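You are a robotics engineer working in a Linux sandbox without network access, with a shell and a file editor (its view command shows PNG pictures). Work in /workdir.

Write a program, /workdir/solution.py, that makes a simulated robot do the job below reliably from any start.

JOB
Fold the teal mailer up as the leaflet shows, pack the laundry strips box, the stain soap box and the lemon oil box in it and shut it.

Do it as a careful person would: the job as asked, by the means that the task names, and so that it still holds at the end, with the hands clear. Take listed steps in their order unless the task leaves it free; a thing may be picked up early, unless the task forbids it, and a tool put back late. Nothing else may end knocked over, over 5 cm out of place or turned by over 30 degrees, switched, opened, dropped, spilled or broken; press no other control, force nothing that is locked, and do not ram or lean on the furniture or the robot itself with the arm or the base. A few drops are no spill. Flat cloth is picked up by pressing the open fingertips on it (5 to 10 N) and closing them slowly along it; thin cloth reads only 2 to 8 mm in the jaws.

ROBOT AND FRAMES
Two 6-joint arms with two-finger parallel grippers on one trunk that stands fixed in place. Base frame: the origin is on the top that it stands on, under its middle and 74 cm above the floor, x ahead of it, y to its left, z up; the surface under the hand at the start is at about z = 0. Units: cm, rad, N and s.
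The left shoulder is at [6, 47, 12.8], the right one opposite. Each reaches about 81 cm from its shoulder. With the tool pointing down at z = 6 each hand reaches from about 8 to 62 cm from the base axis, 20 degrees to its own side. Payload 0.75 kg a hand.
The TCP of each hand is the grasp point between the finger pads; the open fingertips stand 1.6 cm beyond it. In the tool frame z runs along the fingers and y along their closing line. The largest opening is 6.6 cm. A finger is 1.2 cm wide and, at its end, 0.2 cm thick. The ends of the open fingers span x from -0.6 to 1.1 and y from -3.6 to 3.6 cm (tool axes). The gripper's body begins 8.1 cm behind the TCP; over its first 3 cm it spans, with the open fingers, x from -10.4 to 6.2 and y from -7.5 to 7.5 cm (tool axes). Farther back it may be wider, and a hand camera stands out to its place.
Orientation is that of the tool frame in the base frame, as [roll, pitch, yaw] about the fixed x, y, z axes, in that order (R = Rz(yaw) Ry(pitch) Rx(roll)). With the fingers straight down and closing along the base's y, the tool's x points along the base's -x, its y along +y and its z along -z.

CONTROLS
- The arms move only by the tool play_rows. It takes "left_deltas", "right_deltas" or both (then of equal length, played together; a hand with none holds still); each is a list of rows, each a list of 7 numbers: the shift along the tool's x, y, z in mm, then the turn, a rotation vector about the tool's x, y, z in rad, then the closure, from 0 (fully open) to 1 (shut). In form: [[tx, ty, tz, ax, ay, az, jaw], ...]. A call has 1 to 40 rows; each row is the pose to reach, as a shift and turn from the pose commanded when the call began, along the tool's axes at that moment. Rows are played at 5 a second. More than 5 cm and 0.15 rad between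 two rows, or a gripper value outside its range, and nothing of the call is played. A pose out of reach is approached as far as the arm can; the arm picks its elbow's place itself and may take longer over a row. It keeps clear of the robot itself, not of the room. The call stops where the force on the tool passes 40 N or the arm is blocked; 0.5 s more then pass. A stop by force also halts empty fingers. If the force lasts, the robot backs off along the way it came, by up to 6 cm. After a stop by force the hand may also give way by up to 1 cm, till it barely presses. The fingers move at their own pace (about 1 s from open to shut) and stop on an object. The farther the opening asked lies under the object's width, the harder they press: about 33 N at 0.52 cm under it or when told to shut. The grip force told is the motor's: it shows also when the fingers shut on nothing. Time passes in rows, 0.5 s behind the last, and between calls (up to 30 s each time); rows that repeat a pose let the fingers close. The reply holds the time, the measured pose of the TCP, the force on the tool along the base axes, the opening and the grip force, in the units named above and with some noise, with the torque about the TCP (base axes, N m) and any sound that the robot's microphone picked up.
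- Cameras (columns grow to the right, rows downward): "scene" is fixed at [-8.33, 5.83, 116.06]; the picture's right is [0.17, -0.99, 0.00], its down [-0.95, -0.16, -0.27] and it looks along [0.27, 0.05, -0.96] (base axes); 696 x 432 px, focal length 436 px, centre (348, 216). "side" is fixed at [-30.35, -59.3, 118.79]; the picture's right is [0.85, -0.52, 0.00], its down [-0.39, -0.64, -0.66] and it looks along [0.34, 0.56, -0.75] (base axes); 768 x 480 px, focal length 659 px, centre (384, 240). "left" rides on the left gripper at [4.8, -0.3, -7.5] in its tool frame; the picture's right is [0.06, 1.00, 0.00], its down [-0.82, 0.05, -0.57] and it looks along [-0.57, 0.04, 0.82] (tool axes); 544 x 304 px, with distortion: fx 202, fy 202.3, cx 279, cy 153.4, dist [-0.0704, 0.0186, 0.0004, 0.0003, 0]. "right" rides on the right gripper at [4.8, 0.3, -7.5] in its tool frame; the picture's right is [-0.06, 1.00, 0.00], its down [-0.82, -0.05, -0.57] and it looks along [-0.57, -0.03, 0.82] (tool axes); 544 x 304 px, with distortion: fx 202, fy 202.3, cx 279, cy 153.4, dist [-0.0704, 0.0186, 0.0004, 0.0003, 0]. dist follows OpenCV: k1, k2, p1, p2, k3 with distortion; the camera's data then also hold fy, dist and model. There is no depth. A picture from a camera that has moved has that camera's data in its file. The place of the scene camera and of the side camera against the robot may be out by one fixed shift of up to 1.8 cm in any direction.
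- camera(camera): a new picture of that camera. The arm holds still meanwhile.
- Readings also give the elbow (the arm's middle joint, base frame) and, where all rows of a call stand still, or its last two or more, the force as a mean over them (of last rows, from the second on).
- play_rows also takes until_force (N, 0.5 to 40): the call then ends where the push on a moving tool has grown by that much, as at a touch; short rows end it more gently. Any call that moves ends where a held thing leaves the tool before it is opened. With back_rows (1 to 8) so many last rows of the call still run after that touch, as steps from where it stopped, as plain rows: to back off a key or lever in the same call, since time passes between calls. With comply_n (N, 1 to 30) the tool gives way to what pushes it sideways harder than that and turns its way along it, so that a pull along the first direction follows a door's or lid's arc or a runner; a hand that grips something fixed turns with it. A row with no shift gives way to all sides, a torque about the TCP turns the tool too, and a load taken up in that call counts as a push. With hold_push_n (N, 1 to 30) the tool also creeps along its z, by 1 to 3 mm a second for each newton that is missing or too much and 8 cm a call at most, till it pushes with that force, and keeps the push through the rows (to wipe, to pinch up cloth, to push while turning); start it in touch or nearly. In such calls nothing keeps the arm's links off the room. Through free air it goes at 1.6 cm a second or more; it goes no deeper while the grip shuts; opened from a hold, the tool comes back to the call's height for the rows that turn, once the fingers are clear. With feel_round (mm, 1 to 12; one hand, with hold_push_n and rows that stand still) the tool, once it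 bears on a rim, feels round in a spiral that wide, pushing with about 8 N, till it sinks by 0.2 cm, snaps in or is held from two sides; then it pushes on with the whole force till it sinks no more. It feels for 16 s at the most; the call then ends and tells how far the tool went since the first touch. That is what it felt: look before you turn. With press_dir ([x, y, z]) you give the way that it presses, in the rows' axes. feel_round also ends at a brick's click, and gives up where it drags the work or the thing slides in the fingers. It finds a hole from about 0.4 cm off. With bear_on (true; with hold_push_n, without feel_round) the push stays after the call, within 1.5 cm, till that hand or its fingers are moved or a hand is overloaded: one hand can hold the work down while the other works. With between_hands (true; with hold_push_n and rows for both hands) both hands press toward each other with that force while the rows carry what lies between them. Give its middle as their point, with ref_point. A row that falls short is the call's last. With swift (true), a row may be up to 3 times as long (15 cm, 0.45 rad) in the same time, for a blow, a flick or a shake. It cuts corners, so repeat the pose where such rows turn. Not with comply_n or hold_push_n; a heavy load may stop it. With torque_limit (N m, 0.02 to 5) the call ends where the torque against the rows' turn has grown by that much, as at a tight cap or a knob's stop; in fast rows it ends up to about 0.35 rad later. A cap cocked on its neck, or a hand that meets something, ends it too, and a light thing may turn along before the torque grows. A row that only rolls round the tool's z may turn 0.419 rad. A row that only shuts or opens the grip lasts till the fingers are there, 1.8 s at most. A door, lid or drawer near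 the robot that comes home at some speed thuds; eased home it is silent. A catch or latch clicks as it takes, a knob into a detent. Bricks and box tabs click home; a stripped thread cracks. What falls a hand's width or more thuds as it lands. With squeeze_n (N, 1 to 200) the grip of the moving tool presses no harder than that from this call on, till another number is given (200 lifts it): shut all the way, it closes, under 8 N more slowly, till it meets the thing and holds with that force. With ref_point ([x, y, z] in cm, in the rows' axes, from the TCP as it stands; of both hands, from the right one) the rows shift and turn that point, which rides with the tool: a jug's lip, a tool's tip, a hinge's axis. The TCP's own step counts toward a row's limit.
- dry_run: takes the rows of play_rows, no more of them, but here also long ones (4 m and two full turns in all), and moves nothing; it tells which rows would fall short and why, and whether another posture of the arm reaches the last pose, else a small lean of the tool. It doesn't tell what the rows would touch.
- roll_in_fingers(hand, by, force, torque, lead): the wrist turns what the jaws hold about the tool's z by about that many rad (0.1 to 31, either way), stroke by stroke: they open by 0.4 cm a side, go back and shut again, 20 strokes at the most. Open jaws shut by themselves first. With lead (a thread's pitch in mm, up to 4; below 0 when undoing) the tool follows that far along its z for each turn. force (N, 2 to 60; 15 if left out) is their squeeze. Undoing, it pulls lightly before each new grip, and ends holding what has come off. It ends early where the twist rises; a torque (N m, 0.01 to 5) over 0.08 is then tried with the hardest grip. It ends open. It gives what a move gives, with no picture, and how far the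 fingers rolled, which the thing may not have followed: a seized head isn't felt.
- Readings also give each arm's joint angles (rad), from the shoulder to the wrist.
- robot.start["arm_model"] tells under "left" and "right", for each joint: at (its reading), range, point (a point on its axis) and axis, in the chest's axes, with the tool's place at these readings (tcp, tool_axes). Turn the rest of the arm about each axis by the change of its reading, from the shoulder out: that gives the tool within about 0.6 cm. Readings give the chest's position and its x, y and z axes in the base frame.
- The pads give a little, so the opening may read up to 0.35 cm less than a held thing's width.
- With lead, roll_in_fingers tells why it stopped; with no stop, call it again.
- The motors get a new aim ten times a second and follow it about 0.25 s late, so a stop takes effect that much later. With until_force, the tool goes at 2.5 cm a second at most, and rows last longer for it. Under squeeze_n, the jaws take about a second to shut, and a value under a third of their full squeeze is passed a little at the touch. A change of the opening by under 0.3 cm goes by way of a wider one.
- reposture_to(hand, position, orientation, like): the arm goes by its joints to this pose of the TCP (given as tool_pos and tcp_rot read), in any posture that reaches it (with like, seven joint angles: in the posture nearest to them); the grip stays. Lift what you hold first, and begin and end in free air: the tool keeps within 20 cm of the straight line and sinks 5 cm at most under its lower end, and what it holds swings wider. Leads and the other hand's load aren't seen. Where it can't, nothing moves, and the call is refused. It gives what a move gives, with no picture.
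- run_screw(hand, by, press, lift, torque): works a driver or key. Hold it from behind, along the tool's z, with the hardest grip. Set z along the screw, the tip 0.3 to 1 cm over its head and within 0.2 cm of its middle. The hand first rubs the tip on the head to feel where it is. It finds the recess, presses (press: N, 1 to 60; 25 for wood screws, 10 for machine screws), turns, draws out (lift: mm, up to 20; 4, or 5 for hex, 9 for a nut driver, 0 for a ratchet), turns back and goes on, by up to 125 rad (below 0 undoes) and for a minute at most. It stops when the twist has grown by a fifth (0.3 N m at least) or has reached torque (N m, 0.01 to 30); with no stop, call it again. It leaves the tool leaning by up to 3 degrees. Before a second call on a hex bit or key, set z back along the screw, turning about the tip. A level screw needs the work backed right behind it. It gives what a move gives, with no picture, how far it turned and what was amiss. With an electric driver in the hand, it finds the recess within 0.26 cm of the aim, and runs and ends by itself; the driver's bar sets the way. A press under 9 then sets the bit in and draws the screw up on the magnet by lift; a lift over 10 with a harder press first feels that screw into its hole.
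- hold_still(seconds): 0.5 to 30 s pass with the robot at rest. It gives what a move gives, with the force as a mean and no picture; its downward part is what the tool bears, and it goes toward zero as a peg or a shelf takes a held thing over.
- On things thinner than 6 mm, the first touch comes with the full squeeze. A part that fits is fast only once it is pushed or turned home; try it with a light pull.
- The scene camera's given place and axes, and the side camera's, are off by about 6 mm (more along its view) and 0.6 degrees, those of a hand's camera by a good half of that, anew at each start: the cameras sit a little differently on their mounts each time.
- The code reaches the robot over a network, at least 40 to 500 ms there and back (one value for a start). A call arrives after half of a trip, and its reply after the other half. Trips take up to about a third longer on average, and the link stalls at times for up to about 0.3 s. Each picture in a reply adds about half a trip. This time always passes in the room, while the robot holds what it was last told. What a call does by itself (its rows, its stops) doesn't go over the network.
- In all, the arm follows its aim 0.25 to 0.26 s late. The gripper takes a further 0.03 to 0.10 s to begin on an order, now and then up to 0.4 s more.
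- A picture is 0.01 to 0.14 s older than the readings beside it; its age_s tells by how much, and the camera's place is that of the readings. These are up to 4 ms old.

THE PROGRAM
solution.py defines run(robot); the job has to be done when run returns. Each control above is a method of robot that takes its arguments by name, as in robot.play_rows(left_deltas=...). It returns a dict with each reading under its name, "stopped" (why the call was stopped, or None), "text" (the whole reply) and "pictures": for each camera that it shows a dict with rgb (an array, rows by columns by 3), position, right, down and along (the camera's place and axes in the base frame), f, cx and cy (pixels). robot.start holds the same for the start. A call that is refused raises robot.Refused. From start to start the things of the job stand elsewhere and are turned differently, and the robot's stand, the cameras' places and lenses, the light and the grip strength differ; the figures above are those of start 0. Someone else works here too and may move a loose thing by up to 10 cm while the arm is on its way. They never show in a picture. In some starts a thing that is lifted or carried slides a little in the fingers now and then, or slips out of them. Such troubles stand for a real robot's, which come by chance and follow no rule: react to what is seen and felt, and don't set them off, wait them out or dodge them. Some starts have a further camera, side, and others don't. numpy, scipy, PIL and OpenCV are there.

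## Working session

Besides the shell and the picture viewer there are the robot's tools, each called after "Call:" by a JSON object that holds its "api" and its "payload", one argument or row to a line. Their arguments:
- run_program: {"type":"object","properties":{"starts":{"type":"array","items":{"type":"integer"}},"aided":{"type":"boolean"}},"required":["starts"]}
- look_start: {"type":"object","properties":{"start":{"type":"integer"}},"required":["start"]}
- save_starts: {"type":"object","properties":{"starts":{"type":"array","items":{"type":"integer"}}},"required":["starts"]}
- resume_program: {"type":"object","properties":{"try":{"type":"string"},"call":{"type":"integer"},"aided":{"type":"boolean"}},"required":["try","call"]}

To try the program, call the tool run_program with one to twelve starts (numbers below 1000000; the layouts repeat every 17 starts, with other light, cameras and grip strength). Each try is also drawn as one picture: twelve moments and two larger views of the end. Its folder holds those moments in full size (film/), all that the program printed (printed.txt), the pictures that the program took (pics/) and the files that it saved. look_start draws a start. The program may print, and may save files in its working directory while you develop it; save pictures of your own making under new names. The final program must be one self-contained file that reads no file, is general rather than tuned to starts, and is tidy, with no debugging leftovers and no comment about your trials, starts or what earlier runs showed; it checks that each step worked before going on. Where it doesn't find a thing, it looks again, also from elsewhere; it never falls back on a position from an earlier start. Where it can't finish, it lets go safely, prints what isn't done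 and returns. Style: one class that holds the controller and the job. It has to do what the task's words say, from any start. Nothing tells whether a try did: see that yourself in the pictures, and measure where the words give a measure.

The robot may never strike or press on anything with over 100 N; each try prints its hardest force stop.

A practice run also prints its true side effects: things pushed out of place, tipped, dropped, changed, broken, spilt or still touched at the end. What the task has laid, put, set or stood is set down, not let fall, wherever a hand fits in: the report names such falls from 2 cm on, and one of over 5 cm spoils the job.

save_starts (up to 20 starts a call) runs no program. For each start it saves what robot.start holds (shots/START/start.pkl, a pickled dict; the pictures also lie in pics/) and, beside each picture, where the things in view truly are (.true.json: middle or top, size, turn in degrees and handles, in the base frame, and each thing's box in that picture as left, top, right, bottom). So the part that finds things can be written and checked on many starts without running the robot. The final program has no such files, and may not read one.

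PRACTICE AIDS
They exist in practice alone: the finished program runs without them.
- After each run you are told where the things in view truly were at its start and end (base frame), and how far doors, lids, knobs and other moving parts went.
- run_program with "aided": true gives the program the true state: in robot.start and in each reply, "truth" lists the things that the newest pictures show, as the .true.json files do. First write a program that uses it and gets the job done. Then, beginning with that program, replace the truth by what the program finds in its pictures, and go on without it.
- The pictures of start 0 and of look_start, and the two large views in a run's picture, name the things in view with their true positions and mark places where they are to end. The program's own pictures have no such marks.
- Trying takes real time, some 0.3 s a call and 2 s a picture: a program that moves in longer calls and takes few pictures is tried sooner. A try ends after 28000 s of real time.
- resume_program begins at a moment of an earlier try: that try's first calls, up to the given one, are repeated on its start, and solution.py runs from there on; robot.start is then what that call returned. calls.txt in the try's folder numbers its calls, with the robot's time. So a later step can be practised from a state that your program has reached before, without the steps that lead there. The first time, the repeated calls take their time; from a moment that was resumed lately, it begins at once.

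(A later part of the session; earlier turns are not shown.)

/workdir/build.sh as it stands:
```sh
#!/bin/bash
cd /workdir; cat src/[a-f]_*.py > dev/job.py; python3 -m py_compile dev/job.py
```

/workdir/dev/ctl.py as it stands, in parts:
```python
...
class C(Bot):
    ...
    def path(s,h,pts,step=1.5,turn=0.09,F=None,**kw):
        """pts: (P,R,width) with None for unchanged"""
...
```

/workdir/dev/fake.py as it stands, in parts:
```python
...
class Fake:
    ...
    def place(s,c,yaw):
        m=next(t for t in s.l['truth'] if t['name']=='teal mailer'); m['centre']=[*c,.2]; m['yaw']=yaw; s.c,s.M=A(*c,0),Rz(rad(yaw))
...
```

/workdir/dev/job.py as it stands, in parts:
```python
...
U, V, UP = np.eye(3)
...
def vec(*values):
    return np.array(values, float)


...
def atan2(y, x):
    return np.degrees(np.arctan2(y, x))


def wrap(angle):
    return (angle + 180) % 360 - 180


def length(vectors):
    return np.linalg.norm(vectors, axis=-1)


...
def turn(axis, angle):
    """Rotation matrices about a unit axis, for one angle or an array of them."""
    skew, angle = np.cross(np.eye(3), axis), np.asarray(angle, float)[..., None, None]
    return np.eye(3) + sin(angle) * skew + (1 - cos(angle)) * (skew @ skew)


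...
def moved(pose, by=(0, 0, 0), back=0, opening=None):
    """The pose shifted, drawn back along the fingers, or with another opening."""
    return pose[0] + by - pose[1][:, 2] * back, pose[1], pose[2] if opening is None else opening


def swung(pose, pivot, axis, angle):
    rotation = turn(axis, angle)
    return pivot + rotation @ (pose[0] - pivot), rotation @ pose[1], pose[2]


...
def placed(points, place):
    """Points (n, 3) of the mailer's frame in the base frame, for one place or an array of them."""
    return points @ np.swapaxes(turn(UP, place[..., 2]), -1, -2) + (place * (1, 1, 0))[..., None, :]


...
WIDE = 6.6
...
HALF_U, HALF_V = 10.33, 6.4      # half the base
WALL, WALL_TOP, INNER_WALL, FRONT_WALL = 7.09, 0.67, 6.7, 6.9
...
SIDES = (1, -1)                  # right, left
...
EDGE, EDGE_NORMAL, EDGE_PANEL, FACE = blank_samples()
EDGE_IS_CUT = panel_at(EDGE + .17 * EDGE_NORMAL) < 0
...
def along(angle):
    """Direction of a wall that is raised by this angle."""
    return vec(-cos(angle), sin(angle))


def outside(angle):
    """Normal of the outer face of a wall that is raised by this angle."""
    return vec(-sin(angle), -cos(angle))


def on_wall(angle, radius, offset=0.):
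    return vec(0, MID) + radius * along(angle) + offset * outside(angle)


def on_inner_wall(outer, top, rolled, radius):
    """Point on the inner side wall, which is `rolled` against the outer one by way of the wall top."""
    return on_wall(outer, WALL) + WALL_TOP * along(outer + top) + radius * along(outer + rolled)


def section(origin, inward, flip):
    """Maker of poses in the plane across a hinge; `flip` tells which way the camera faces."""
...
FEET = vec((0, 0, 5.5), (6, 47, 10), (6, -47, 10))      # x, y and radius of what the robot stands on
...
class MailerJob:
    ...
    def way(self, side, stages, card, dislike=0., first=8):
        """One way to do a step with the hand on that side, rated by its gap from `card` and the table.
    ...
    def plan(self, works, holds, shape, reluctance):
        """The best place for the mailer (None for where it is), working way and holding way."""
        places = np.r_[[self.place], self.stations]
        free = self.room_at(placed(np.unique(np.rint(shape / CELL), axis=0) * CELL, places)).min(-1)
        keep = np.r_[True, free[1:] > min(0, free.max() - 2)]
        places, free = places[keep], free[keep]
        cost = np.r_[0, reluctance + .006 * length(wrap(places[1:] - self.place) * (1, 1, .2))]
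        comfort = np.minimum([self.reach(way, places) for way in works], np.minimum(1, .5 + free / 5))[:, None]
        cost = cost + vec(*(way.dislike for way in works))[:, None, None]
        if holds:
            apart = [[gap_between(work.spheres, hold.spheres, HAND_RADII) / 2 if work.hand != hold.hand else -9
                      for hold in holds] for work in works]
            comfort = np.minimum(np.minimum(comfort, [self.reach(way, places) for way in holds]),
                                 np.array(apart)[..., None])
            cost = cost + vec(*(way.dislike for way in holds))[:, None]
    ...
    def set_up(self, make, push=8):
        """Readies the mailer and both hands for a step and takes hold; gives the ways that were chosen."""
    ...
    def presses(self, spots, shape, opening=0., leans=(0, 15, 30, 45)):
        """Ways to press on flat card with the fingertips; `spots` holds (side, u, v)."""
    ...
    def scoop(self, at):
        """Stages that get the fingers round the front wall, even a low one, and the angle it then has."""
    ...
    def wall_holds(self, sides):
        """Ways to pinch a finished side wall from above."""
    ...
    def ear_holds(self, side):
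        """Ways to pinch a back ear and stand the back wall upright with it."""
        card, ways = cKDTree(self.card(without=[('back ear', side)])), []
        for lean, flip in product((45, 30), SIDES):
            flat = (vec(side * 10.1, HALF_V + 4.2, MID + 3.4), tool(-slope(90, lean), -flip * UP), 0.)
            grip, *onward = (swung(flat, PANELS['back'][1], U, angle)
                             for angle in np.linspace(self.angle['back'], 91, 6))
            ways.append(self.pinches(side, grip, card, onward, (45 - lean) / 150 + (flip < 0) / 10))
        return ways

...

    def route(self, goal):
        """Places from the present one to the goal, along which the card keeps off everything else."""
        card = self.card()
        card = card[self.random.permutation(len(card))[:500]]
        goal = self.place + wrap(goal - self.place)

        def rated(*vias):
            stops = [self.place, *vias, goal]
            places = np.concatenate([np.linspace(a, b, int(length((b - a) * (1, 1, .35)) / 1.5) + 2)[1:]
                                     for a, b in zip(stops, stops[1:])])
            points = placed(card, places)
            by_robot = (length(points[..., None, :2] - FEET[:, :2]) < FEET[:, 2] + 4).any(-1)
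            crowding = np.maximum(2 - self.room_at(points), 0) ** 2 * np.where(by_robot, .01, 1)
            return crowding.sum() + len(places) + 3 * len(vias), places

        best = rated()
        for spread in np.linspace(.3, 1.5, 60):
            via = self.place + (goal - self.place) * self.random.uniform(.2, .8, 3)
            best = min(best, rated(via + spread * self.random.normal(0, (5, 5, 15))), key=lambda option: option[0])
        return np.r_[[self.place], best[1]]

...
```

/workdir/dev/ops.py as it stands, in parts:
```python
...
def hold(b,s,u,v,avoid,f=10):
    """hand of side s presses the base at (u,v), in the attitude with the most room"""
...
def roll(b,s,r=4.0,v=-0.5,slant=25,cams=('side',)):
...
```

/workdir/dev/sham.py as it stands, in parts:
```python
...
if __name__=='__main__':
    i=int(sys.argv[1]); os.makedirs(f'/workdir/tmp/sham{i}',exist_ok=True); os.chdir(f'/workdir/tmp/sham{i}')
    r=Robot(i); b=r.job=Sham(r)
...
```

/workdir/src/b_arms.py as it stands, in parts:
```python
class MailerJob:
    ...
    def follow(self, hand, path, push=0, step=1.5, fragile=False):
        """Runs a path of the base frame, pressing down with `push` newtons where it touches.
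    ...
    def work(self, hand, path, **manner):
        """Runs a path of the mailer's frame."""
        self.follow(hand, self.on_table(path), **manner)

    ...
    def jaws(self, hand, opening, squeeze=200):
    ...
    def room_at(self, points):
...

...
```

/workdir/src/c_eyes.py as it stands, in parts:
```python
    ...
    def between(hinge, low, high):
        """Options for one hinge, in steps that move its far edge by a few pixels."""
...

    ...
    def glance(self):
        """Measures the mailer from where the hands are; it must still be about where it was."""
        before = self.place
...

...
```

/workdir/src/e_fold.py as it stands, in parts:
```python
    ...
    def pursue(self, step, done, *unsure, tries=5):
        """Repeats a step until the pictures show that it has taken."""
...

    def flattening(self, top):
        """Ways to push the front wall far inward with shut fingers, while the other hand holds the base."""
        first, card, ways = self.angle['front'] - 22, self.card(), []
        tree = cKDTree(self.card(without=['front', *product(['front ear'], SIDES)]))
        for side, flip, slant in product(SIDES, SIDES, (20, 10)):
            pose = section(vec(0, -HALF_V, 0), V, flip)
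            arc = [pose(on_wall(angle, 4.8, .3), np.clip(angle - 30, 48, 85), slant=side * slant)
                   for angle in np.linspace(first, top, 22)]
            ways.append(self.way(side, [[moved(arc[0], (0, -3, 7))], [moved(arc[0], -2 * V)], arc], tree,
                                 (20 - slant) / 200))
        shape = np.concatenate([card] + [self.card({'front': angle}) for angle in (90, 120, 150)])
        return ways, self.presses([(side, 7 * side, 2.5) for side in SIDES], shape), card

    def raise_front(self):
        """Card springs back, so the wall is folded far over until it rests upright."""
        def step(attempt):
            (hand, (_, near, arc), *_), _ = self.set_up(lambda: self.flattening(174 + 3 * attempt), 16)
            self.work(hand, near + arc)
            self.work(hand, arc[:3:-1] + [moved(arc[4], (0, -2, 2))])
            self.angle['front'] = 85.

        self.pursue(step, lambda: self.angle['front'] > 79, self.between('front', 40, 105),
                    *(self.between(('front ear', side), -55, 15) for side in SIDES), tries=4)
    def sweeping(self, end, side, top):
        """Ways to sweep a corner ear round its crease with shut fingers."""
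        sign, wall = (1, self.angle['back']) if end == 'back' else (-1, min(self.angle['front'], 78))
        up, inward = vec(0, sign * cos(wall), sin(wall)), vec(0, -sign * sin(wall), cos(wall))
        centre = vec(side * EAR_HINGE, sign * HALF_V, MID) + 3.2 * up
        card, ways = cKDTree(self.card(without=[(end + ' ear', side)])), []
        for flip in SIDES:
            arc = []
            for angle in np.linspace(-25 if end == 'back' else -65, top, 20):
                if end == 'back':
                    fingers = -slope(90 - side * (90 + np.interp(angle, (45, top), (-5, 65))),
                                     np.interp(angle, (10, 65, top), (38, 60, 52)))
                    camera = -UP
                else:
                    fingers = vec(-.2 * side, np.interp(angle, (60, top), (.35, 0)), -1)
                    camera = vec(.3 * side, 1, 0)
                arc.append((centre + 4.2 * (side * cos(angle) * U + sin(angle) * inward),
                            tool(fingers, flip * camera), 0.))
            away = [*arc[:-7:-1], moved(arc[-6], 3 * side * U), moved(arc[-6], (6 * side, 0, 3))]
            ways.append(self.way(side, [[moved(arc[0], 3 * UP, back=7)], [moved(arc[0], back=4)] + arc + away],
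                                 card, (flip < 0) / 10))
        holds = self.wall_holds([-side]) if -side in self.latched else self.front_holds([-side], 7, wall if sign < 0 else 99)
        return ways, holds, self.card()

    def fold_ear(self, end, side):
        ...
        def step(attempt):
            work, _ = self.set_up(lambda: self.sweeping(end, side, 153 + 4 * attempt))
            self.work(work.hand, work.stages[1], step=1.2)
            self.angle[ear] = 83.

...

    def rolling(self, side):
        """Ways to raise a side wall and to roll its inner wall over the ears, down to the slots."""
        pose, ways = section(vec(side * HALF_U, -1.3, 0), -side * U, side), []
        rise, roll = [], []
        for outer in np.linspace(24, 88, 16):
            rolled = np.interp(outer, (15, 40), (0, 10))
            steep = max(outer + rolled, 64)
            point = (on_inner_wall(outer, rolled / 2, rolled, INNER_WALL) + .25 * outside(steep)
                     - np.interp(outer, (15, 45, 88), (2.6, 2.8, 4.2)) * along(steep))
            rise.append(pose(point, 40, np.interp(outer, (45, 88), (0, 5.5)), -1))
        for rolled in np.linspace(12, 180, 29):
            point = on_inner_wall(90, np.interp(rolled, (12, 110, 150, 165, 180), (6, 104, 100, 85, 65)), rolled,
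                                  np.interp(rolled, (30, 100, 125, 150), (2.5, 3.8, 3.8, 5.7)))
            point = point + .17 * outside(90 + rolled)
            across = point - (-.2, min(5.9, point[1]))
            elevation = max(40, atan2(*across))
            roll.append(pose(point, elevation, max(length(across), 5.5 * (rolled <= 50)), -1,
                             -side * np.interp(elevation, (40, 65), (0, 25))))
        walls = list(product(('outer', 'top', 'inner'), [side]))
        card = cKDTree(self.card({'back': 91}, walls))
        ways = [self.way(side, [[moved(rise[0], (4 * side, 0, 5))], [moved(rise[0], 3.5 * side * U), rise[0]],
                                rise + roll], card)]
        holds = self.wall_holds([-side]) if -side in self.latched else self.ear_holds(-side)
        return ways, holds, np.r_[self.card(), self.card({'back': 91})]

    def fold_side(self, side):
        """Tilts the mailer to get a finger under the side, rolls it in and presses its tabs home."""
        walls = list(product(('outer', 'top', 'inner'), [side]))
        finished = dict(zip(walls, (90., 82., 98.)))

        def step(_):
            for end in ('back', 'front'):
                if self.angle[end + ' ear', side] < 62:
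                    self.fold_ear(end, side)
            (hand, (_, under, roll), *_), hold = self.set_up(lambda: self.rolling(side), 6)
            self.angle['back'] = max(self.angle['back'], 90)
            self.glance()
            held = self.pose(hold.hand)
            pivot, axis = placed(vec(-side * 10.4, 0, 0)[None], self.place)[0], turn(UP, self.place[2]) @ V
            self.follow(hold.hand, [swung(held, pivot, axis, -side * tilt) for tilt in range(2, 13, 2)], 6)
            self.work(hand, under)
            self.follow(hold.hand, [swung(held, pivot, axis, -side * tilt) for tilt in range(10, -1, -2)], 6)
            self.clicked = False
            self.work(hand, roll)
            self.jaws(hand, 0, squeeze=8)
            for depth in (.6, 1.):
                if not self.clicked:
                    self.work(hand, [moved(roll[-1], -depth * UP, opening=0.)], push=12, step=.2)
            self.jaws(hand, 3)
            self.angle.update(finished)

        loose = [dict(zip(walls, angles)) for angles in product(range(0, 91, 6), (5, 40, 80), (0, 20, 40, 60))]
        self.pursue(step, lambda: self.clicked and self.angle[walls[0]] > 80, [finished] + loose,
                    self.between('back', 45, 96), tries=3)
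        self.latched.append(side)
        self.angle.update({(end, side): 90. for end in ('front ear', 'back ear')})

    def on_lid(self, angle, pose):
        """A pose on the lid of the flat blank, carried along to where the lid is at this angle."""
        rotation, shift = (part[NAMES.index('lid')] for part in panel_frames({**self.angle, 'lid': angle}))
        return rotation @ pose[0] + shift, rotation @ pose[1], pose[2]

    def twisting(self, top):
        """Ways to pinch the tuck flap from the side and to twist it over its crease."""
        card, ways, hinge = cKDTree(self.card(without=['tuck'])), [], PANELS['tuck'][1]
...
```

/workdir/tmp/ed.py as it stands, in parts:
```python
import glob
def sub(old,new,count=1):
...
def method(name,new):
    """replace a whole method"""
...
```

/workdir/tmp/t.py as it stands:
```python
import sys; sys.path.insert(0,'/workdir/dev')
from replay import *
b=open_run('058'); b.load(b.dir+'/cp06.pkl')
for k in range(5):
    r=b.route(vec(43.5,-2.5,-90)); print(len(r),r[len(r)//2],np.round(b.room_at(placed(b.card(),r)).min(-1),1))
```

```bash
cd /workdir; cat > tmp/p.py <<'EOF'
import sys; sys.path.insert(0,'/workdir/tmp')
from ed import *
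method('front_holds','''
    def front_holds(self, sides, across, lowered=92):
        """Ways to pinch the front wall; a raised one is held at `lowered` and left upright at the end."""
        card, ways = cKDTree(self.card(without=['front', *product(['front ear'], SIDES)])), []
        for side, flip, slant in product(sides, SIDES, (20, 0, 35)):
            at = partial(section(vec(side * across, -HALF_V, 0), V, flip), slant=side * slant)
            stages, entry = self.scoop(at)
            first, held, last = (at(on_wall(angle, 4.1), angle)
                                 for angle in ((entry, lowered, 92) if entry > 70 else [entry] * 3))
            ways.append(self.way(side, stages + [[first, held], [last]], card, abs(slant - 20) / 400, 4))
        return ways
''')
sub("""self.front_holds([-side], 7, wall if sign < 0 else 99)""","""self.front_holds([-side], 7, 92 if sign > 0 else wall)""")
sub("""            work, _ = self.set_up(lambda: self.sweeping(end, side, 153 + 4 * attempt))
            self.work(work.hand, work.stages[1], step=1.2)
""","""            work, hold = self.set_up(lambda: self.sweeping(end, side, 153 + 4 * attempt))
            self.work(work.hand, work.stages[1], step=1.2)
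            self.work(hold.hand, hold.stages[-1][-1:])
""")
sub("np.linspace(self.angle['back'], 91, 6))","np.linspace(self.angle['back'], 93, 6))")
method('route','''
    def route(self, goal):
        """Places from the present one to the goal, along which the card keeps off everything else."""
        outline = self.card()[:len(EDGE)][EDGE_IS_CUT]

        def rated(stops):
            places = np.concatenate([np.linspace(a, b, int(length((b - a) * (1, 1, .35)) / 1.2) + 2)[1:]
                                     for a, b in zip(stops, stops[1:])])
            points = placed(outline, places)
            by_robot = (length(points[..., None, :2] - FEET[:, :2]) < FEET[:, 2] + 5).any(-1)
            crowding = np.maximum(3.2 - self.room_at(points), 0) ** 2 * np.where(by_robot, .2, 3)
            return crowding.max(-1).sum() + length(np.diff(stops, axis=0) * (1, 1, .35)).sum(), stops, places

        best = rated(np.linspace(self.place, self.place + wrap(goal - self.place), 4))
        for spread in np.geomspace(1.5, .15, 250):
            shares = np.r_[0, self.random.uniform(0, 1, 2), 0]
            best = min(best, rated(best[1] + np.outer(shares, spread * self.random.normal(0, (6, 6, 16)))),
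                       key=lambda option: option[0])
        return np.r_[[self.place], best[2]]
''')
sub("reluctance + .006 * length(","reluctance + .01 * length(")
method('flattening','''
    def flattening(self, top):
        """Ways to push the front wall far inward with shut fingers, while the other hand holds the base."""
        first, card, ways = self.angle['front'] - 22, self.card(), []
        tree = cKDTree(self.card(without=['front', *product(['front ear'], SIDES)]))
        for side, flip, slant in product(SIDES, SIDES, (20, 10)):
            pose = section(vec(side * 2.2, -HALF_V, 0), V, flip)
            arc = [pose(on_wall(angle, np.interp(angle, (90, 125), (4.8, 5.6)), .3), np.clip(angle - 30, 48, 85),
                        slant=side * slant) for angle in np.r_[np.linspace(first, 132, 14), np.linspace(135, top, 18)]]
            ways.append(self.way(side, [[moved(arc[0], (0, -3, 7))], [moved(arc[0], -2 * V)], arc], tree,
                                 (20 - slant) / 200))
        shape = np.concatenate([card] + [self.card({'front': angle}) for angle in (90, 120, 150)])
        return ways, self.presses([(side, 7 * side, 2.8) for side in SIDES], shape), card
''')
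sub("""            self.work(hand, arc[:3:-1] + [moved(arc[4], (0, -2, 2))])
            self.angle['front'] = 85.

        self.pursue(step, lambda: self.angle['front'] > 79,""","""            self.work(hand, arc[:13:-3] + arc[13:3:-1] + [moved(arc[4], (0, -2, 2))])
            self.angle['front'] = 85.

        self.pursue(step, lambda: self.angle['front'] > 83,""")
method('rolling','''
    def rolling(self, side):
        """Ways to raise a side wall and to roll its inner wall over the ears, down to the slots.

        A wall that is still straight is raised from below; one that has a roof is straddled.
        """
        pose = section(vec(side * HALF_U, -1.3, 0), -side * U, side)
        walls = list(product(('outer', 'top', 'inner'), [side]))
        raised, bent = self.angle[walls[0]], self.angle[walls[1]] + self.angle[walls[2]]

        def lifting(outer):
            rolled = np.interp(outer, (15, 40), (0, 10))
            steep = max(outer + rolled, 64)
            point = (on_inner_wall(outer, rolled / 2, rolled, INNER_WALL) + .25 * outside(steep)
                     - np.interp(outer, (15, 45, 88), (2.6, 2.8, 4.2)) * along(steep))
            return pose(point, 40, np.interp(outer, (45, 88), (0, 5.5)), -1)

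        def straddling(outer, rolled):
            point = .17 * outside(outer + rolled) + on_inner_wall(
                outer, np.interp(rolled, (12, 110, 150, 165, 180), (6, 104, 100, 85, 65)), rolled,
                np.interp(rolled, (30, 100, 125, 150), (2.5, 3.8, 3.8, 5.7)))
            across = point - np.minimum(on_wall(outer, 5.75, .2), (np.inf, point[1]))
            elevation = max(40, atan2(*across))
            return pose(point, elevation, max(length(across), 5.5 * (rolled <= 50)), -1,
                        -side * np.interp(elevation, (40, 65), (0, 25)))

        if bent < 55:
            rise = [lifting(outer) for outer in np.linspace(max(24, raised - 8), 88, 16)]
            stages, bent = [[moved(rise[0], (4 * side, 0, 5))], [moved(rise[0], 3.5 * side * U), rise[0]]], 12
        else:
            rise = [straddling(outer, bent) for outer in np.linspace(raised, 90, 10)]
            wide = moved(rise[0], opening=WIDE)
            stages = [[moved(wide, back=8)], [wide]]
        stages.append(rise + [straddling(90, rolled) for rolled in np.linspace(bent, 180, int(31 - bent / 6))])
        holds = self.wall_holds([-side]) if -side in self.latched else self.ear_holds(-side)
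        return ([self.way(side, stages, cKDTree(self.card({'back': 91}, walls)))], holds,
                np.r_[self.card(), self.card({'back': 91})])
''')
method('fold_side','''
    def fold_side(self, side):
        """Tilts the mailer to get a finger under the side, rolls it in and drags its tabs home."""
        walls = list(product(('outer', 'top', 'inner'), [side]))
        finished = dict(zip(walls, (90., 82., 98.)))

        def step(attempt):
            for end in ('back', 'front') if self.angle[walls[0]] < 20 else ():
                if self.angle[end + ' ear', side] < 62:
                    self.fold_ear(end, side)
            (hand, (_, under, roll), *_), hold = self.set_up(lambda: self.rolling(side), 6)
            self.angle['back'] = max(self.angle['back'], 90)
            self.glance()
            held = self.pose(hold.hand)
            pivot, axis = placed(vec(-side * 10.4, 0, 0)[None], self.place)[0], turn(UP, self.place[2]) @ V
            tilts = [swung(held, pivot, axis, -side * tilt) for tilt in range(0, 13, 2)]
            if self.angle[walls[0]] < 25:
                self.follow(hold.hand, tilts, 6)
                self.work(hand, under)
                self.follow(hold.hand, tilts[::-1], 6)
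            else:
                self.work(hand, under)
            self.clicked = False
            self.work(hand, roll)
            for squeeze in (8, 11, 14):
                if not self.clicked:
                    self.work(hand, [moved(roll[-1], (.5 + squeeze / 20) * UP, opening=1.3)], step=.4)
                    self.jaws(hand, 0, squeeze=squeeze)
                    self.work(hand, [moved(roll[-1], -.3 * UP, opening=0.)], push=1.4 * squeeze, step=.2)
            self.work(hand, [moved(roll[-1], opening=1.4)])
            self.jaws(hand, 3)
            self.angle.update(finished)

        loose = [dict(zip(walls, angles)) for angles in product(range(0, 91, 6), (5, 36, 50, 80), (0, 20, 45, 66))]
        self.pursue(step, lambda: self.clicked and self.angle[walls[0]] > 80, [finished] + loose,
                    self.between('back', 40, 96), tries=4)
        self.latched.append(side)
        self.angle.update({(end, side): 90. for end in ('front ear', 'back ear')})
''')
EOF
python3 tmp/p.py; ./build.sh; python3 tmp/t.py; cat dev/sham.py | head -60
```

```text
22 [ 40.65   8.88 -89.78] [5.  4.5 4.5 4.4 4.4 3.3 3.9 3.9 4.7 4.7 3.9 3.3 3.3 3.1 3.9 3.9 3.3 3.1 3.1 3.1 3.1 3.1]
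23 [ 40.97   9.51 -86.26] [5.  4.5 4.4 4.4 3.9 3.1 3.3 3.9 3.9 4.7 5.6 5.  4.4 4.4 4.4 4.4 4.4 4.4 3.1 3.1 3.1 3.1 3.1]
22 [ 40.97   8.31 -90.57] [5.  4.5 4.4 4.4 3.3 3.3 3.9 3.9 4.7 4.7 3.9 3.3 3.1 3.1 3.9 3.3 3.3 3.1 3.1 3.1 3.1 3.1]
22 [ 40.89   8.58 -90.11] [5.  4.5 4.4 4.4 3.3 3.1 3.3 3.9 4.7 3.9 3.9 3.3 3.3 4.4 3.9 3.9 3.3 3.9 3.1 3.1 3.1 3.1]
24 [ 42.73   8.85 -82.25] [5.  4.4 4.4 3.9 3.1 3.3 2.9 3.9 3.9 5.  4.4 4.4 3.1 3.1 3.1 3.1 3.1 3.1 3.1 3.1 3.1 3.1 3.1 3.1]
"""kinematics-only run of the job: no pictures, every step takes"""
import sys; sys.path.insert(0,'/workdir/dev')
from debug import *
class Robot:
    class Refused(Exception): pass
    def __init__(s,i):
        s.start=pickle.load(open(f'/workdir/shots/{i}/start.pkl','rb')); s.truth=json.load(open(f'/workdir/shots/{i}/pics/000_scene.true.json'))['things']
        s.l={k:v for k,v in s.start.items() if k!='pictures'}; s.l['truth']=s.truth; s.p={}; s.held=.2; s.low=99
    def camera(s,camera): return dict(pictures=s.start['pictures'],truth=s.truth)
    def set(s,h,p,R,like):
        s.p[h]=p,R; q,sl=inverse(h,(p+1.6*R[:,2])[None],R[None]); like=np.degrees(np.delete(like,2))*JOINT_SIGN[h]; k=np.argmin(length(q[:,0]-like))
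        if sl[k,0]<-3 or abs(q[k,0]-like).max()>35: s.job.log('  !! slack',h,sl[k,0].round(),q[k,0].round(),like.round())
        s.l[h+'_joint angles']=np.insert(np.radians(q[k,0]*JOINT_SIGN[h]),2,0)
    def reposture_to(s,hand,position,orientation,like): s.set(hand,vec(*position),Rotation.from_euler('xyz',orientation).as_matrix(),like); return dict(s.l)
    def play_rows(s,squeeze_n=None,**k):
        for h in HANDS:
            if h+'_deltas' in k:
                p,R=s.p[h]; D=np.array(k[h+'_deltas']); d=np.diff(np.r_[np.zeros((1,7)),D],axis=0)
                if length(d[:,:3]).max()>50 or length(d[:,3:6]).max()>.15 and (Rotation.from_rotvec(D[1:,3:6])*Rotation.from_rotvec(D[:-1,3:6]).inv()).magnitude().max(initial=length(D[0,3:6]))>.15: s.job.log('  !! rows too long')
                for r in D: s.set(h,p+R@r[:3]/10,R@Rotation.from_rotvec(r[3:6]).as_matrix(),s.l[h+'_joint angles'])
                s.l[h+'_grip_width']=max(6.6*(1-r[6]),s.held if squeeze_n==20 or s.l[h+'_grip_width']==s.held else .2); s.l[h+'_gripper_force']=16; s.l['heard']='click' if squeeze_n==8 else None
        return dict(s.l)
class Sham(Debug):
    def track(s,views,unsure=()): s.n+=0
    def shoot(s,camera):
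        if s.room is None: return super().shoot(camera)
        s.n+=1; return dict(camera=camera)
    def fit(s,views,*a,learn=False,**k): return (999,.1) if learn else MailerJob.fit(s,views,*a,**k)
    def locate(s,*a):
        if s.room is None: return super().locate(*a)
    def note_bare_table(s,views):
        if s.room is None: super().note_bare_table(views)
    def map_room(s,trusted=True):
        if s.room is None:
            super().map_room(False); cells=ROOM_CORNER+CELL*np.stack(np.indices(ROOM_CELLS),-1); sg=1 if s.place[1]>0 else -1
            solid=((6+sg*(cells[...,0]-6)<-8)|(6+sg*(cells[...,0]-6)>64))&(cells[...,2]<3)
            for t in s.robot.truth:
                if 'mailer' not in t['name']: solid|=(abs((cells-t['centre'])@turn(UP,t['yaw']))[...,:2]<vec(*t['size'][:2])/2+.6).all(-1)&(cells[...,2]<t['foot_top_z'][1]+1)
            solid|=length(cells[...,:2])<3.5
            for x,y,r in FEET: solid|=(length(cells[...,:2]-(x,y))<r)&(cells[...,2]<7)
            s.room=CELL*(ndimage.distance_transform_edt(~solid)-ndimage.distance_transform_edt(solid)+solid-.5)
    def find_box(s,name,views,centre,span,step,floors):
        if floors[0]==2*MID: return vec(*centre[:2],s.place[2]+90,2),1
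        t=s.T[name+' box']; s.robot.held=t['size'][1]-.15; return vec(*t['centre'][:2],t['yaw'],t['foot_top_z'][1]),1
if __name__=='__main__':
    i=int(sys.argv[1]); os.makedirs(f'/workdir/tmp/sham{i}',exist_ok=True); os.chdir(f'/workdir/tmp/sham{i}')
    r=Robot(i); b=r.job=Sham(r)
    if len(sys.argv)>2:
        b.load(sys.argv[2]); CFG['first']=int(sys.argv[2][-6:-4])
        for h in HANDS: b.reposture(h,b.aim[h])
    try: b.run()
    except Exception: b.log(traceback.format_exc()[-1200:])
    b.log(f'cpu {time.process_time()-b.t0:.0f}')
```

```bash
cd /workdir; sed -i "s/^    def map_room(s,trusted=True):/    def map_room(s,trusted=True):/" dev/sham.py; (python3 dev/sham.py 2 & python3 dev/sham.py 1; wait); cat tmp/shamsum.py; grep -v "look\|glance\|hold" tmp/sham2/log.txt | cut -c1-130; tail -3 tmp/sham1/log.txt; echo '{"cheat":8}' > dev/cfg.json
```

```text
import re,sys
for i in range(17):
    L=open(f'/workdir/tmp/sham{i}/log.txt').read().split('\n'); out=[]
    for l in L:
        if '==' in l: out.append(' |'+l.split()[2]+':')
        elif 'slid' in l: out.append('>'+','.join(str(int(float(x))) for x in re.findall(r'-?[\d.]+',l.split('->')[1])))
        elif 'plan stay' in l:
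            c=float(l.split()[3][1:])
            if c<.75: out.append(f'({c})')
        elif 'tight' in l: out.append('T'+l.split()[-1])
        elif '!!' in l: out.append('!')
        elif 'Stop' in l or 'Error' in l or 'afresh' in l: out.append(l[:70])
    print(i,re.sub(r' \|\d+:(?= \||$)','',''.join(out)),L[-2])
0 == 0 find the blank and pull it into the open  cpu 0
21   plan [  23.5   20.  -105. ] c1.0 left#4/8 m2.0 r1.7
36    slid [   9.13   19.68 -110.77] -> [  23.5   20.  -105. ]
36   plan stay c1.0 left#4/8 m2.0 r1.7
41   plan stay c1.0 left#4/8 m2.0 r1.7
68 == 1 lift the front wall off the table  cpu 5
68   plan stay c1.0 left#4/8 m2.0 r1.7
87 == 2 raise the back wall  cpu 5
87   plan stay c1.0 left#12/24 m2.4 r1.2 right#88/120 m1.1 r1.1
121 == 3 raise the front wall  cpu 9
121   plan [ 26.   17.5 -90. ] c1.0 left#5/8 m3.2 r1.1 right#56/120 m1.2 r1.2
141    slid [  23.5   20.  -105. ] -> [ 26.   17.5 -90. ]
141   plan stay c1.0 left#5/8 m3.2 r1.1 right#56/120 m1.2 r1.2
170 == 4 fold in the right back ear  cpu 14
170   plan stay c1.0 right#0/2 m2.0 r1.5 left#4/6 m3.9 r1.2
198 == 5 fold in the right front ear  cpu 15
198   plan [ 31.  15. -75.] c1.0 right#0/2 m1.7 r1.3 left#0/6 m3.7 r1.1
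216    slid [ 26.   17.5 -90. ] -> [ 31.  15. -75.]
216   plan stay c1.0 right#0/2 m1.7 r1.3 left#0/6 m3.7 r1.1
244 == 6 fold in the left back ear  cpu 17
244   plan [ 43.5   0.  -90. ] c1.0 left#0/2 m2.0 r1.0 right#0/6 m3.7 r2.3
262    slid [ 31.  15. -75.] -> [ 43.5   0.  -90. ]
262   plan stay c1.0 left#0/2 m2.0 r1.0 right#0/6 m3.7 r2.3
290 == 7 fold in the left front ear  cpu 18
290   plan stay c1.0 left#0/2 m1.7 r1.7 right#0/6 m3.7 r1.9
318 == 8 fold the right side wall  cpu 19
318   plan [ 43.5   2.5 -90. ] c0.8 right#0/1 m0.8 r0.8 left#0/4 m0.8 r0.8
335    slid [ 43.5   0.  -90. ] -> [ 43.5   2.5 -90. ]
335   plan stay c0.8 right#0/1 m0.8 r0.8 left#0/4 m0.8 r0.8
355   heard click
373 == 9 fold the left side wall  cpu 21
373   plan stay c0.8 left#0/1 m0.8 r0.8 right#0/6 m1.9 r1.9
396   heard click
412 == 10 pack the laundry strips box  cpu 21
415   plan stay c1.0 right#1/4 m1.2 r1.2
438 == 11 pack the stain soap box  cpu 22
441   plan [ 41.    2.5 -75. ] c1.0 right#1/4 m1.1 r1.1
458    slid [ 43.5   2.5 -90. ] -> [ 41.    2.5 -75. ]
458   plan stay c1.0 right#1/4 m1.1 r1.1
481 == 12 pack the lemon oil box  cpu 23
484   plan stay c1.0 right#1/4 m1.7 r1.7
508 == 13 fold the tuck flap  cpu 23
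508   plan [ 36.   0. -75.] c1.0 right#0/4 m1.1 r1.0 left#7/12 m1.5 r1.5
526    slid [ 41.    2.5 -75. ] -> [ 36.   0. -75.]
526   plan stay c1.0 right#0/4 m1.1 r1.0 left#6/12 m2.0 r2.0
558 == 14 fold the right wing  cpu 24
558   plan [ 36.   0. -90.] c1.0 right#0/1 m1.2 r1.0 left#2/6 m1.2 r1.2
575    slid [ 36.   0. -75.] -> [ 36.   0. -90.]
575   plan stay c1.0 right#0/1 m1.2 r1.0 left#0/6 m2.0 r2.0
603 == 15 fold the left wing  cpu 25
603   plan stay c1.0 left#0/1 m1.2 r1.0 right#1/6 m1.4 r1.4
630 == 16 shut the lid  cpu 26
630   plan [ 36.    2.5 -60. ] c1.0 left#6/8 m2.8 r1.2
648    slid [ 36.   0. -90.] -> [ 36.    2.5 -60. ]
648   plan stay c1.0 left#6/8 m2.8 r1.2
666 The mailer is folded, packed and shut.
666 cpu 28
724   plan stay c1.0 left#0/8 m2.8 r1.1
742 The mailer is folded, packed and shut.
742 cpu 36
```

Call:
{"api": "run_program", "payload": {
  "starts": [2,1,3],
  "aided": true
}}

```text
start 2: the program ran to its end; ended at 765 s after 497 calls; force stops 2, the hardest at 43 N; side effects: none; picture: runs/059_start2/film.png
truly, at the start (base frame, cm): teal mailer middle [10.8, 20.3, 0.2], turned -111.0 degrees; laundry strips box middle [27.7, -22.1, 1.7], turned -76.0 degrees; teal mailer inside top [11.2, 20.2, 0.3], turned -111.0 degrees; stain soap box middle [18.9, -24.3, 1.8], turned -76.0 degrees; lemon oil box middle [10.7, -26.4, 1.8], turned -76.0 degrees; teal mailer tuck flap middle [38.0, 9.8, 0.2], turned to -0.0 degrees (shut 90.0, open 0.0); teal mailer lid middle [29.2, 13.2, 0.2], turned to -0.0 degrees (shut 90.0, open 0.0); teal mailer right lid wing middle [25.0, 2.1, 0.2], turned to 0.0 degrees (shut 90.0, open 0.0); teal mailer left lid wing middle [33.6, 24.2, 0.2], turned to 0.0 degrees (shut 90.0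, open 0.0); teal mailer back wall middle [20.1, 16.7, 0.2], turned to -0.0 degrees (shut 90.0, open 0.0); small black board middle [19.2, -24.3, 0.5], turned -76.0 degrees; teal mailer right back ear middle [15.3, 4.8, 0.2], turned to 0.0 degrees (shut 90.0, open 0.0); teal mailer left back ear middle [24.6, 28.8, 0.2], turned to 0.0 degrees (shut 90.0, open 0.0); teal mailer right outer wall middle [5.8, 7.4, 0.2], turned to 0.0 degrees (shut 90.0, open 0.0); teal mailer left outer wall middle [15.9, 33.3, 0.2], turned to 0.0 degrees (shut 90.0, open 0.0); teal mailer right wall top middle [4.4, 3.8, 0.2], turned to 0.0 degrees (shut 90.0, open 0.0)
truly, at the end (base frame, cm): teal mailer middle [39.1, -6.2, 0.2], turned -64.0 degrees; laundry strips box middle [27.7, -22.1, 1.7], turned -76.0 degrees; teal mailer inside top [39.4, -6.0, 0.3], turned -64.0 degrees; stain soap box middle [18.9, -24.3, 1.8], turned -76.0 degrees; lemon oil box middle [10.7, -26.4, 1.8], turned -76.0 degrees; teal mailer left lid wing middle [47.1, 10.9, 10.7], turned to 0.1 degrees (shut 90.0, open 0.0); teal mailer tuck flap middle [57.4, 2.7, 18.1], turned to 0.0 degrees (shut 90.0, open 0.0); teal mailer left back ear middle [40.2, 6.2, 4.6], turned to 76.5 degrees (shut 90.0, open 0.0); teal mailer right inner wall middle [46.6, -21.6, 4.3], turned to 1.3 degrees (shut 90.0, open 0.0); teal mailer lid middle [52.3, 0.2, 10.6], turned to 2.0 degrees (shut 90.0, open 0.0); teal mailer right front ear middle [40.4, -17.2, 3.6], turned to 79.9 degrees (shut 90.0, open 0.0); teal mailer right lid wing middle [57.5, -10.4, 10.7], turned to 0.2 degrees (shut 90.0, open 0.0); teal mailer right back ear middle [49.5, -13.0, 4.6], turned to 76.8 degrees (shut 90.0, open 0.0); teal mailer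 left front ear middle [31.1, 1.8, 3.6], turned to 75.0 degrees (shut 90.0, open 0.0); teal mailer right wall top middle [46.7, -21.9, 0.5], turned to 93.4 degrees (shut 90.0, open 0.0); teal mailer right outer wall middle [45.2, -18.7, 0.2], turned to 0.2 degrees (shut 90.0, open 0.0)
truly, parts that move: teal mailer tuck flap turns from 90 (shut) to 0 (open) degrees: -0 at the start, -0 to 0.1 on the way, 0 at the end; teal mailer lid turns from 90 (shut) to 0 (open) degrees: -0 at the start, -0 to 4.1 on the way, 2 at the end; teal mailer right lid wing turns from 90 (shut) to 0 (open) degrees: 0 at the start, 0 to 0.3 on the way, 0.2 at the end; teal mailer left lid wing turns from 90 (shut) to 0 (open) degrees: 0 at the start, 0 to 0.1 on the way, 0.1 at the end; teal mailer back wall turns from 90 (shut) to 0 (open) degrees: -0 at the start, -0 to 90.1 on the way, 50.7 at the end; teal mailer right back ear turns from 90 (shut) to 0 (open) degrees: 0 at the start, 0 to 148.5 on the way, 76.8 at the end; teal mailer left back ear turns from 90 (shut) to 0 (open) degrees: 0 at the start, 0 to 147.8 on the way, 76.5 at the end; teal mailer right outer wall turns from 90 (shut) to 0 (open) degrees: 0 at the start, -9 to 24.8 on the way, 0.2 at the end

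start 1: the program ran to its end; ended at 15 s after 12 calls; force stops 0; side effects: none; picture: runs/059_start1/film.png
truly, at the start (base frame, cm): teal mailer middle [10.0, -22.6, 0.2], turned 87.0 degrees; laundry strips box middle [5.9, 29.0, 1.7], turned -11.0 degrees; teal mailer inside top [9.6, -22.5, 0.3], turned 87.0 degrees; stain soap box middle [4.1, 20.1, 1.8], turned -11.0 degrees; lemon oil box middle [2.4, 11.8, 1.8], turned -11.0 degrees; teal mailer front wall middle [19.9, -23.0, 0.2], turned to 0.0 degrees (shut 90.0, open 0.0); teal mailer right front ear middle [20.4, -10.2, 0.2], turned to 0.0 degrees (shut 90.0, open 0.0); teal mailer right inner wall middle [11.0, -1.0, 0.2], turned to 0.0 degrees (shut 90.0, open 0.0); teal mailer right wall top middle [10.9, -4.8, 0.2], turned to 0.0 degrees (shut 90.0, open 0.0); teal mailer right outer wall middle [10.7, -8.7, 0.2], turned to 0.0 degrees (shut 90.0, open 0.0); teal mailer left front ear middle [19.2, -35.9, 0.2], turned to -0.0 degrees (shut 90.0, open 0.0); small black board middle [4.2, 20.4, 0.5], turned -11.0 degrees; teal mailer left outer wall middle [9.3, -36.4, 0.2], turned to 0.0 degrees (shut 90.0, open 0.0); teal mailer right back ear middle [0.8, -9.2, 0.2], turned to 0.0 degrees (shut 90.0, open 0.0); teal mailer back wall middle [0.0, -22.1, 0.2], turned to -0.0 degrees (shut 90.0, open 0.0)
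truly, at the end (base frame, cm): teal mailer middle [10.0, -22.6, 0.2], turned 87.0 degrees; laundry strips box middle [5.9, 29.0, 1.7], turned -11.0 degrees; teal mailer inside top [9.6, -22.5, 0.3], turned 87.0 degrees; stain soap box middle [4.1, 20.1, 1.8], turned -11.0 degrees; lemon oil box middle [2.4, 11.8, 1.8], turned -11.0 degrees; teal mailer front wall middle [19.9, -23.0, 0.2], turned to 0.0 degrees (shut 90.0, open 0.0); teal mailer right front ear middle [20.4, -10.2, 0.2], turned to 0.0 degrees (shut 90.0, open 0.0); teal mailer right outer wall middle [10.7, -8.7, 0.2], turned to 0.0 degrees (shut 90.0, open 0.0); teal mailer left front ear middle [19.2, -35.9, 0.2], turned to -0.0 degrees (shut 90.0, open 0.0); teal mailer right wall top middle [10.9, -4.8, 0.2], turned to 0.0 degrees (shut 90.0, open 0.0); teal mailer right inner wall middle [11.0, -1.0, 0.2], turned to 0.0 degrees (shut 90.0, open 0.0); teal mailer left outer wall middle [9.3, -36.4, 0.2], turned to 0.0 degrees (shut 90.0, open 0.0); teal mailer right back ear middle [0.8, -9.2, 0.2], turned to 0.0 degrees (shut 90.0, open 0.0); teal mailer back wall middle [0.0, -22.1, 0.2], turned to -0.0 degrees (shut 90.0, open 0.0)
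truly, parts that move: teal mailer front wall turns from 90 (shut) to 0 (open) degrees: 0 at the start, 0 to 0 on the way, 0 at the end; teal mailer right front ear turns from 90 (shut) to 0 (open) degrees: 0 at the start, 0 to 0 on the way, 0 at the end; teal mailer right inner wall turns from 90 (shut) to 0 (open) degrees: 0 at the start, 0 to 0 on the way, 0 at the end; teal mailer right wall top turns from 90 (shut) to 0 (open) degrees: 0 at the start, 0 to 0 on the way, 0 at the end; teal mailer right outer wall turns from 90 (shut) to 0 (open) degrees: 0 at the start, 0 to 0 on the way, 0 at the end; teal mailer left front ear turns from 90 (shut) to 0 (open) degrees: -0 at the start, -0 to -0 on the way, -0 at the end; teal mailer left outer wall turns from 90 (shut) to 0 (open) degrees: 0 at the start, 0 to 0 on the way, 0 at the end; teal mailer right back ear turns from 90 (shut) to 0 (open) degrees: 0 at the start, 0 to 0 on the way, 0 at the end

start 3: the program ran to its end; ended at 537 s after 274 calls; force stops 0; side effects: none; picture: runs/059_start3/film.png
truly, at the start (base frame, cm): teal mailer middle [6.5, 22.9, 0.2], turned -78.0 degrees; laundry strips box middle [26.9, -7.0, 1.7], turned -23.0 degrees; teal mailer inside top [6.9, 23.0, 0.3], turned -78.0 degrees; stain soap box middle [23.4, -15.4, 1.8], turned -23.0 degrees; lemon oil box middle [20.1, -23.2, 1.8], turned -23.0 degrees; small black board middle [23.5, -15.1, 0.5], turned -23.0 degrees; teal mailer tuck flap middle [35.0, 28.9, 0.2], turned to -0.0 degrees (shut 90.0, open 0.0); teal mailer lid middle [25.8, 27.0, 0.2], turned to -0.0 degrees (shut 90.0, open 0.0); teal mailer left lid wing middle [23.4, 38.6, 0.2], turned to 0.0 degrees (shut 90.0,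 open 0.0); teal mailer right lid wing middle [28.3, 15.4, 0.2], turned to 0.0 degrees (shut 90.0, open 0.0); teal mailer back wall middle [16.2, 24.9, 0.2], turned to -0.0 degrees (shut 90.0, open 0.0); teal mailer right inner wall middle [10.9, 1.7, 0.2], turned to 0.0 degrees (shut 90.0, open 0.0); teal mailer right back ear middle [18.7, 12.3, 0.2], turned to 0.0 degrees (shut 90.0, open 0.0); teal mailer right wall top middle [10.2, 5.5, 0.2], turned to 0.0 degrees (shut 90.0, open 0.0); teal mailer left back ear middle [13.4, 37.5, 0.2], turned to 0.0 degrees (shut 90.0, open 0.0); teal mailer right outer wall middle [9.4, 9.3, 0.2], turned to 0.0 degrees (shut 90.0, open 0.0)
truly, at the end (base frame, cm): teal mailer middle [24.6, 25.7, 0.2], turned -104.0 degrees; laundry strips box middle [27.0, -7.0, 1.7], turned -23.0 degrees; teal mailer inside top [25.0, 25.6, 0.3], turned -104.0 degrees; stain soap box middle [23.4, -15.4, 1.8], turned -23.0 degrees; lemon oil box middle [20.1, -23.2, 1.8], turned -23.0 degrees; teal mailer left wall top middle [29.0, 42.9, 0.2], turned to -0.0 degrees (shut 90.0, open 0.0); teal mailer left outer wall middle [28.0, 39.2, 0.2], turned to 0.0 degrees (shut 90.0, open 0.0); teal mailer left inner wall middle [29.9, 46.7, 0.2], turned to -0.0 degrees (shut 90.0, open 0.0); teal mailer left front ear middle [18.2, 40.6, 0.2], turned to 0.0 degrees (shut 90.0, open 0.0); teal mailer left back ear middle [37.3, 35.8, 0.2], turned to 0.2 degrees (shut 90.0, open 0.0); teal mailer right inner wall middle [19.3, 4.7, 0.2], turned to 0.0 degrees (shut 90.0, open 0.0); teal mailer right back ear middle [31.0, 10.8, 0.2], turned to 0.1 degrees (shut 90.0, open 0.0); teal mailer right wall top middle [20.2, 8.5, 0.2], turned to 0.0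 degrees (shut 90.0, open 0.0); teal mailer right outer wall middle [21.2, 12.2, 0.2], turned to 0.0 degrees (shut 90.0, open 0.0); teal mailer front wall middle [15.0, 28.1, 0.2], turned to 0.0 degrees (shut 90.0, open 0.0); teal mailer back wall middle [34.3, 23.3, 0.2], turned to -0.1 degrees (shut 90.0, open 0.0)
truly, parts that move: teal mailer tuck flap turns from 90 (shut) to 0 (open) degrees: -0 at the start, -0 to -0 on the way, 0 at the end; teal mailer lid turns from 90 (shut) to 0 (open) degrees: -0 at the start, -0 to -0 on the way, -0 at the end; teal mailer left lid wing turns from 90 (shut) to 0 (open) degrees: 0 at the start, 0 to 0.1 on the way, 0.1 at the end; teal mailer right lid wing turns from 90 (shut) to 0 (open) degrees: 0 at the start, 0 to 0.2 on the way, 0.1 at the end; teal mailer back wall turns from 90 (shut) to 0 (open) degrees: -0 at the start, -0.1 to -0 on the way, -0.1 at the end; teal mailer right inner wall turns from 90 (shut) to 0 (open) degrees: 0 at the start, 0 to 0 on the way, 0 at the end; teal mailer right back ear turns from 90 (shut) to 0 (open) degrees: 0 at the start, 0 to 0.2 on the way, 0.1 at the end; teal mailer right wall top turns from 90 (shut) to 0 (open) degrees: 0 at the start, 0 to 0 on the way, 0 at the end
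```

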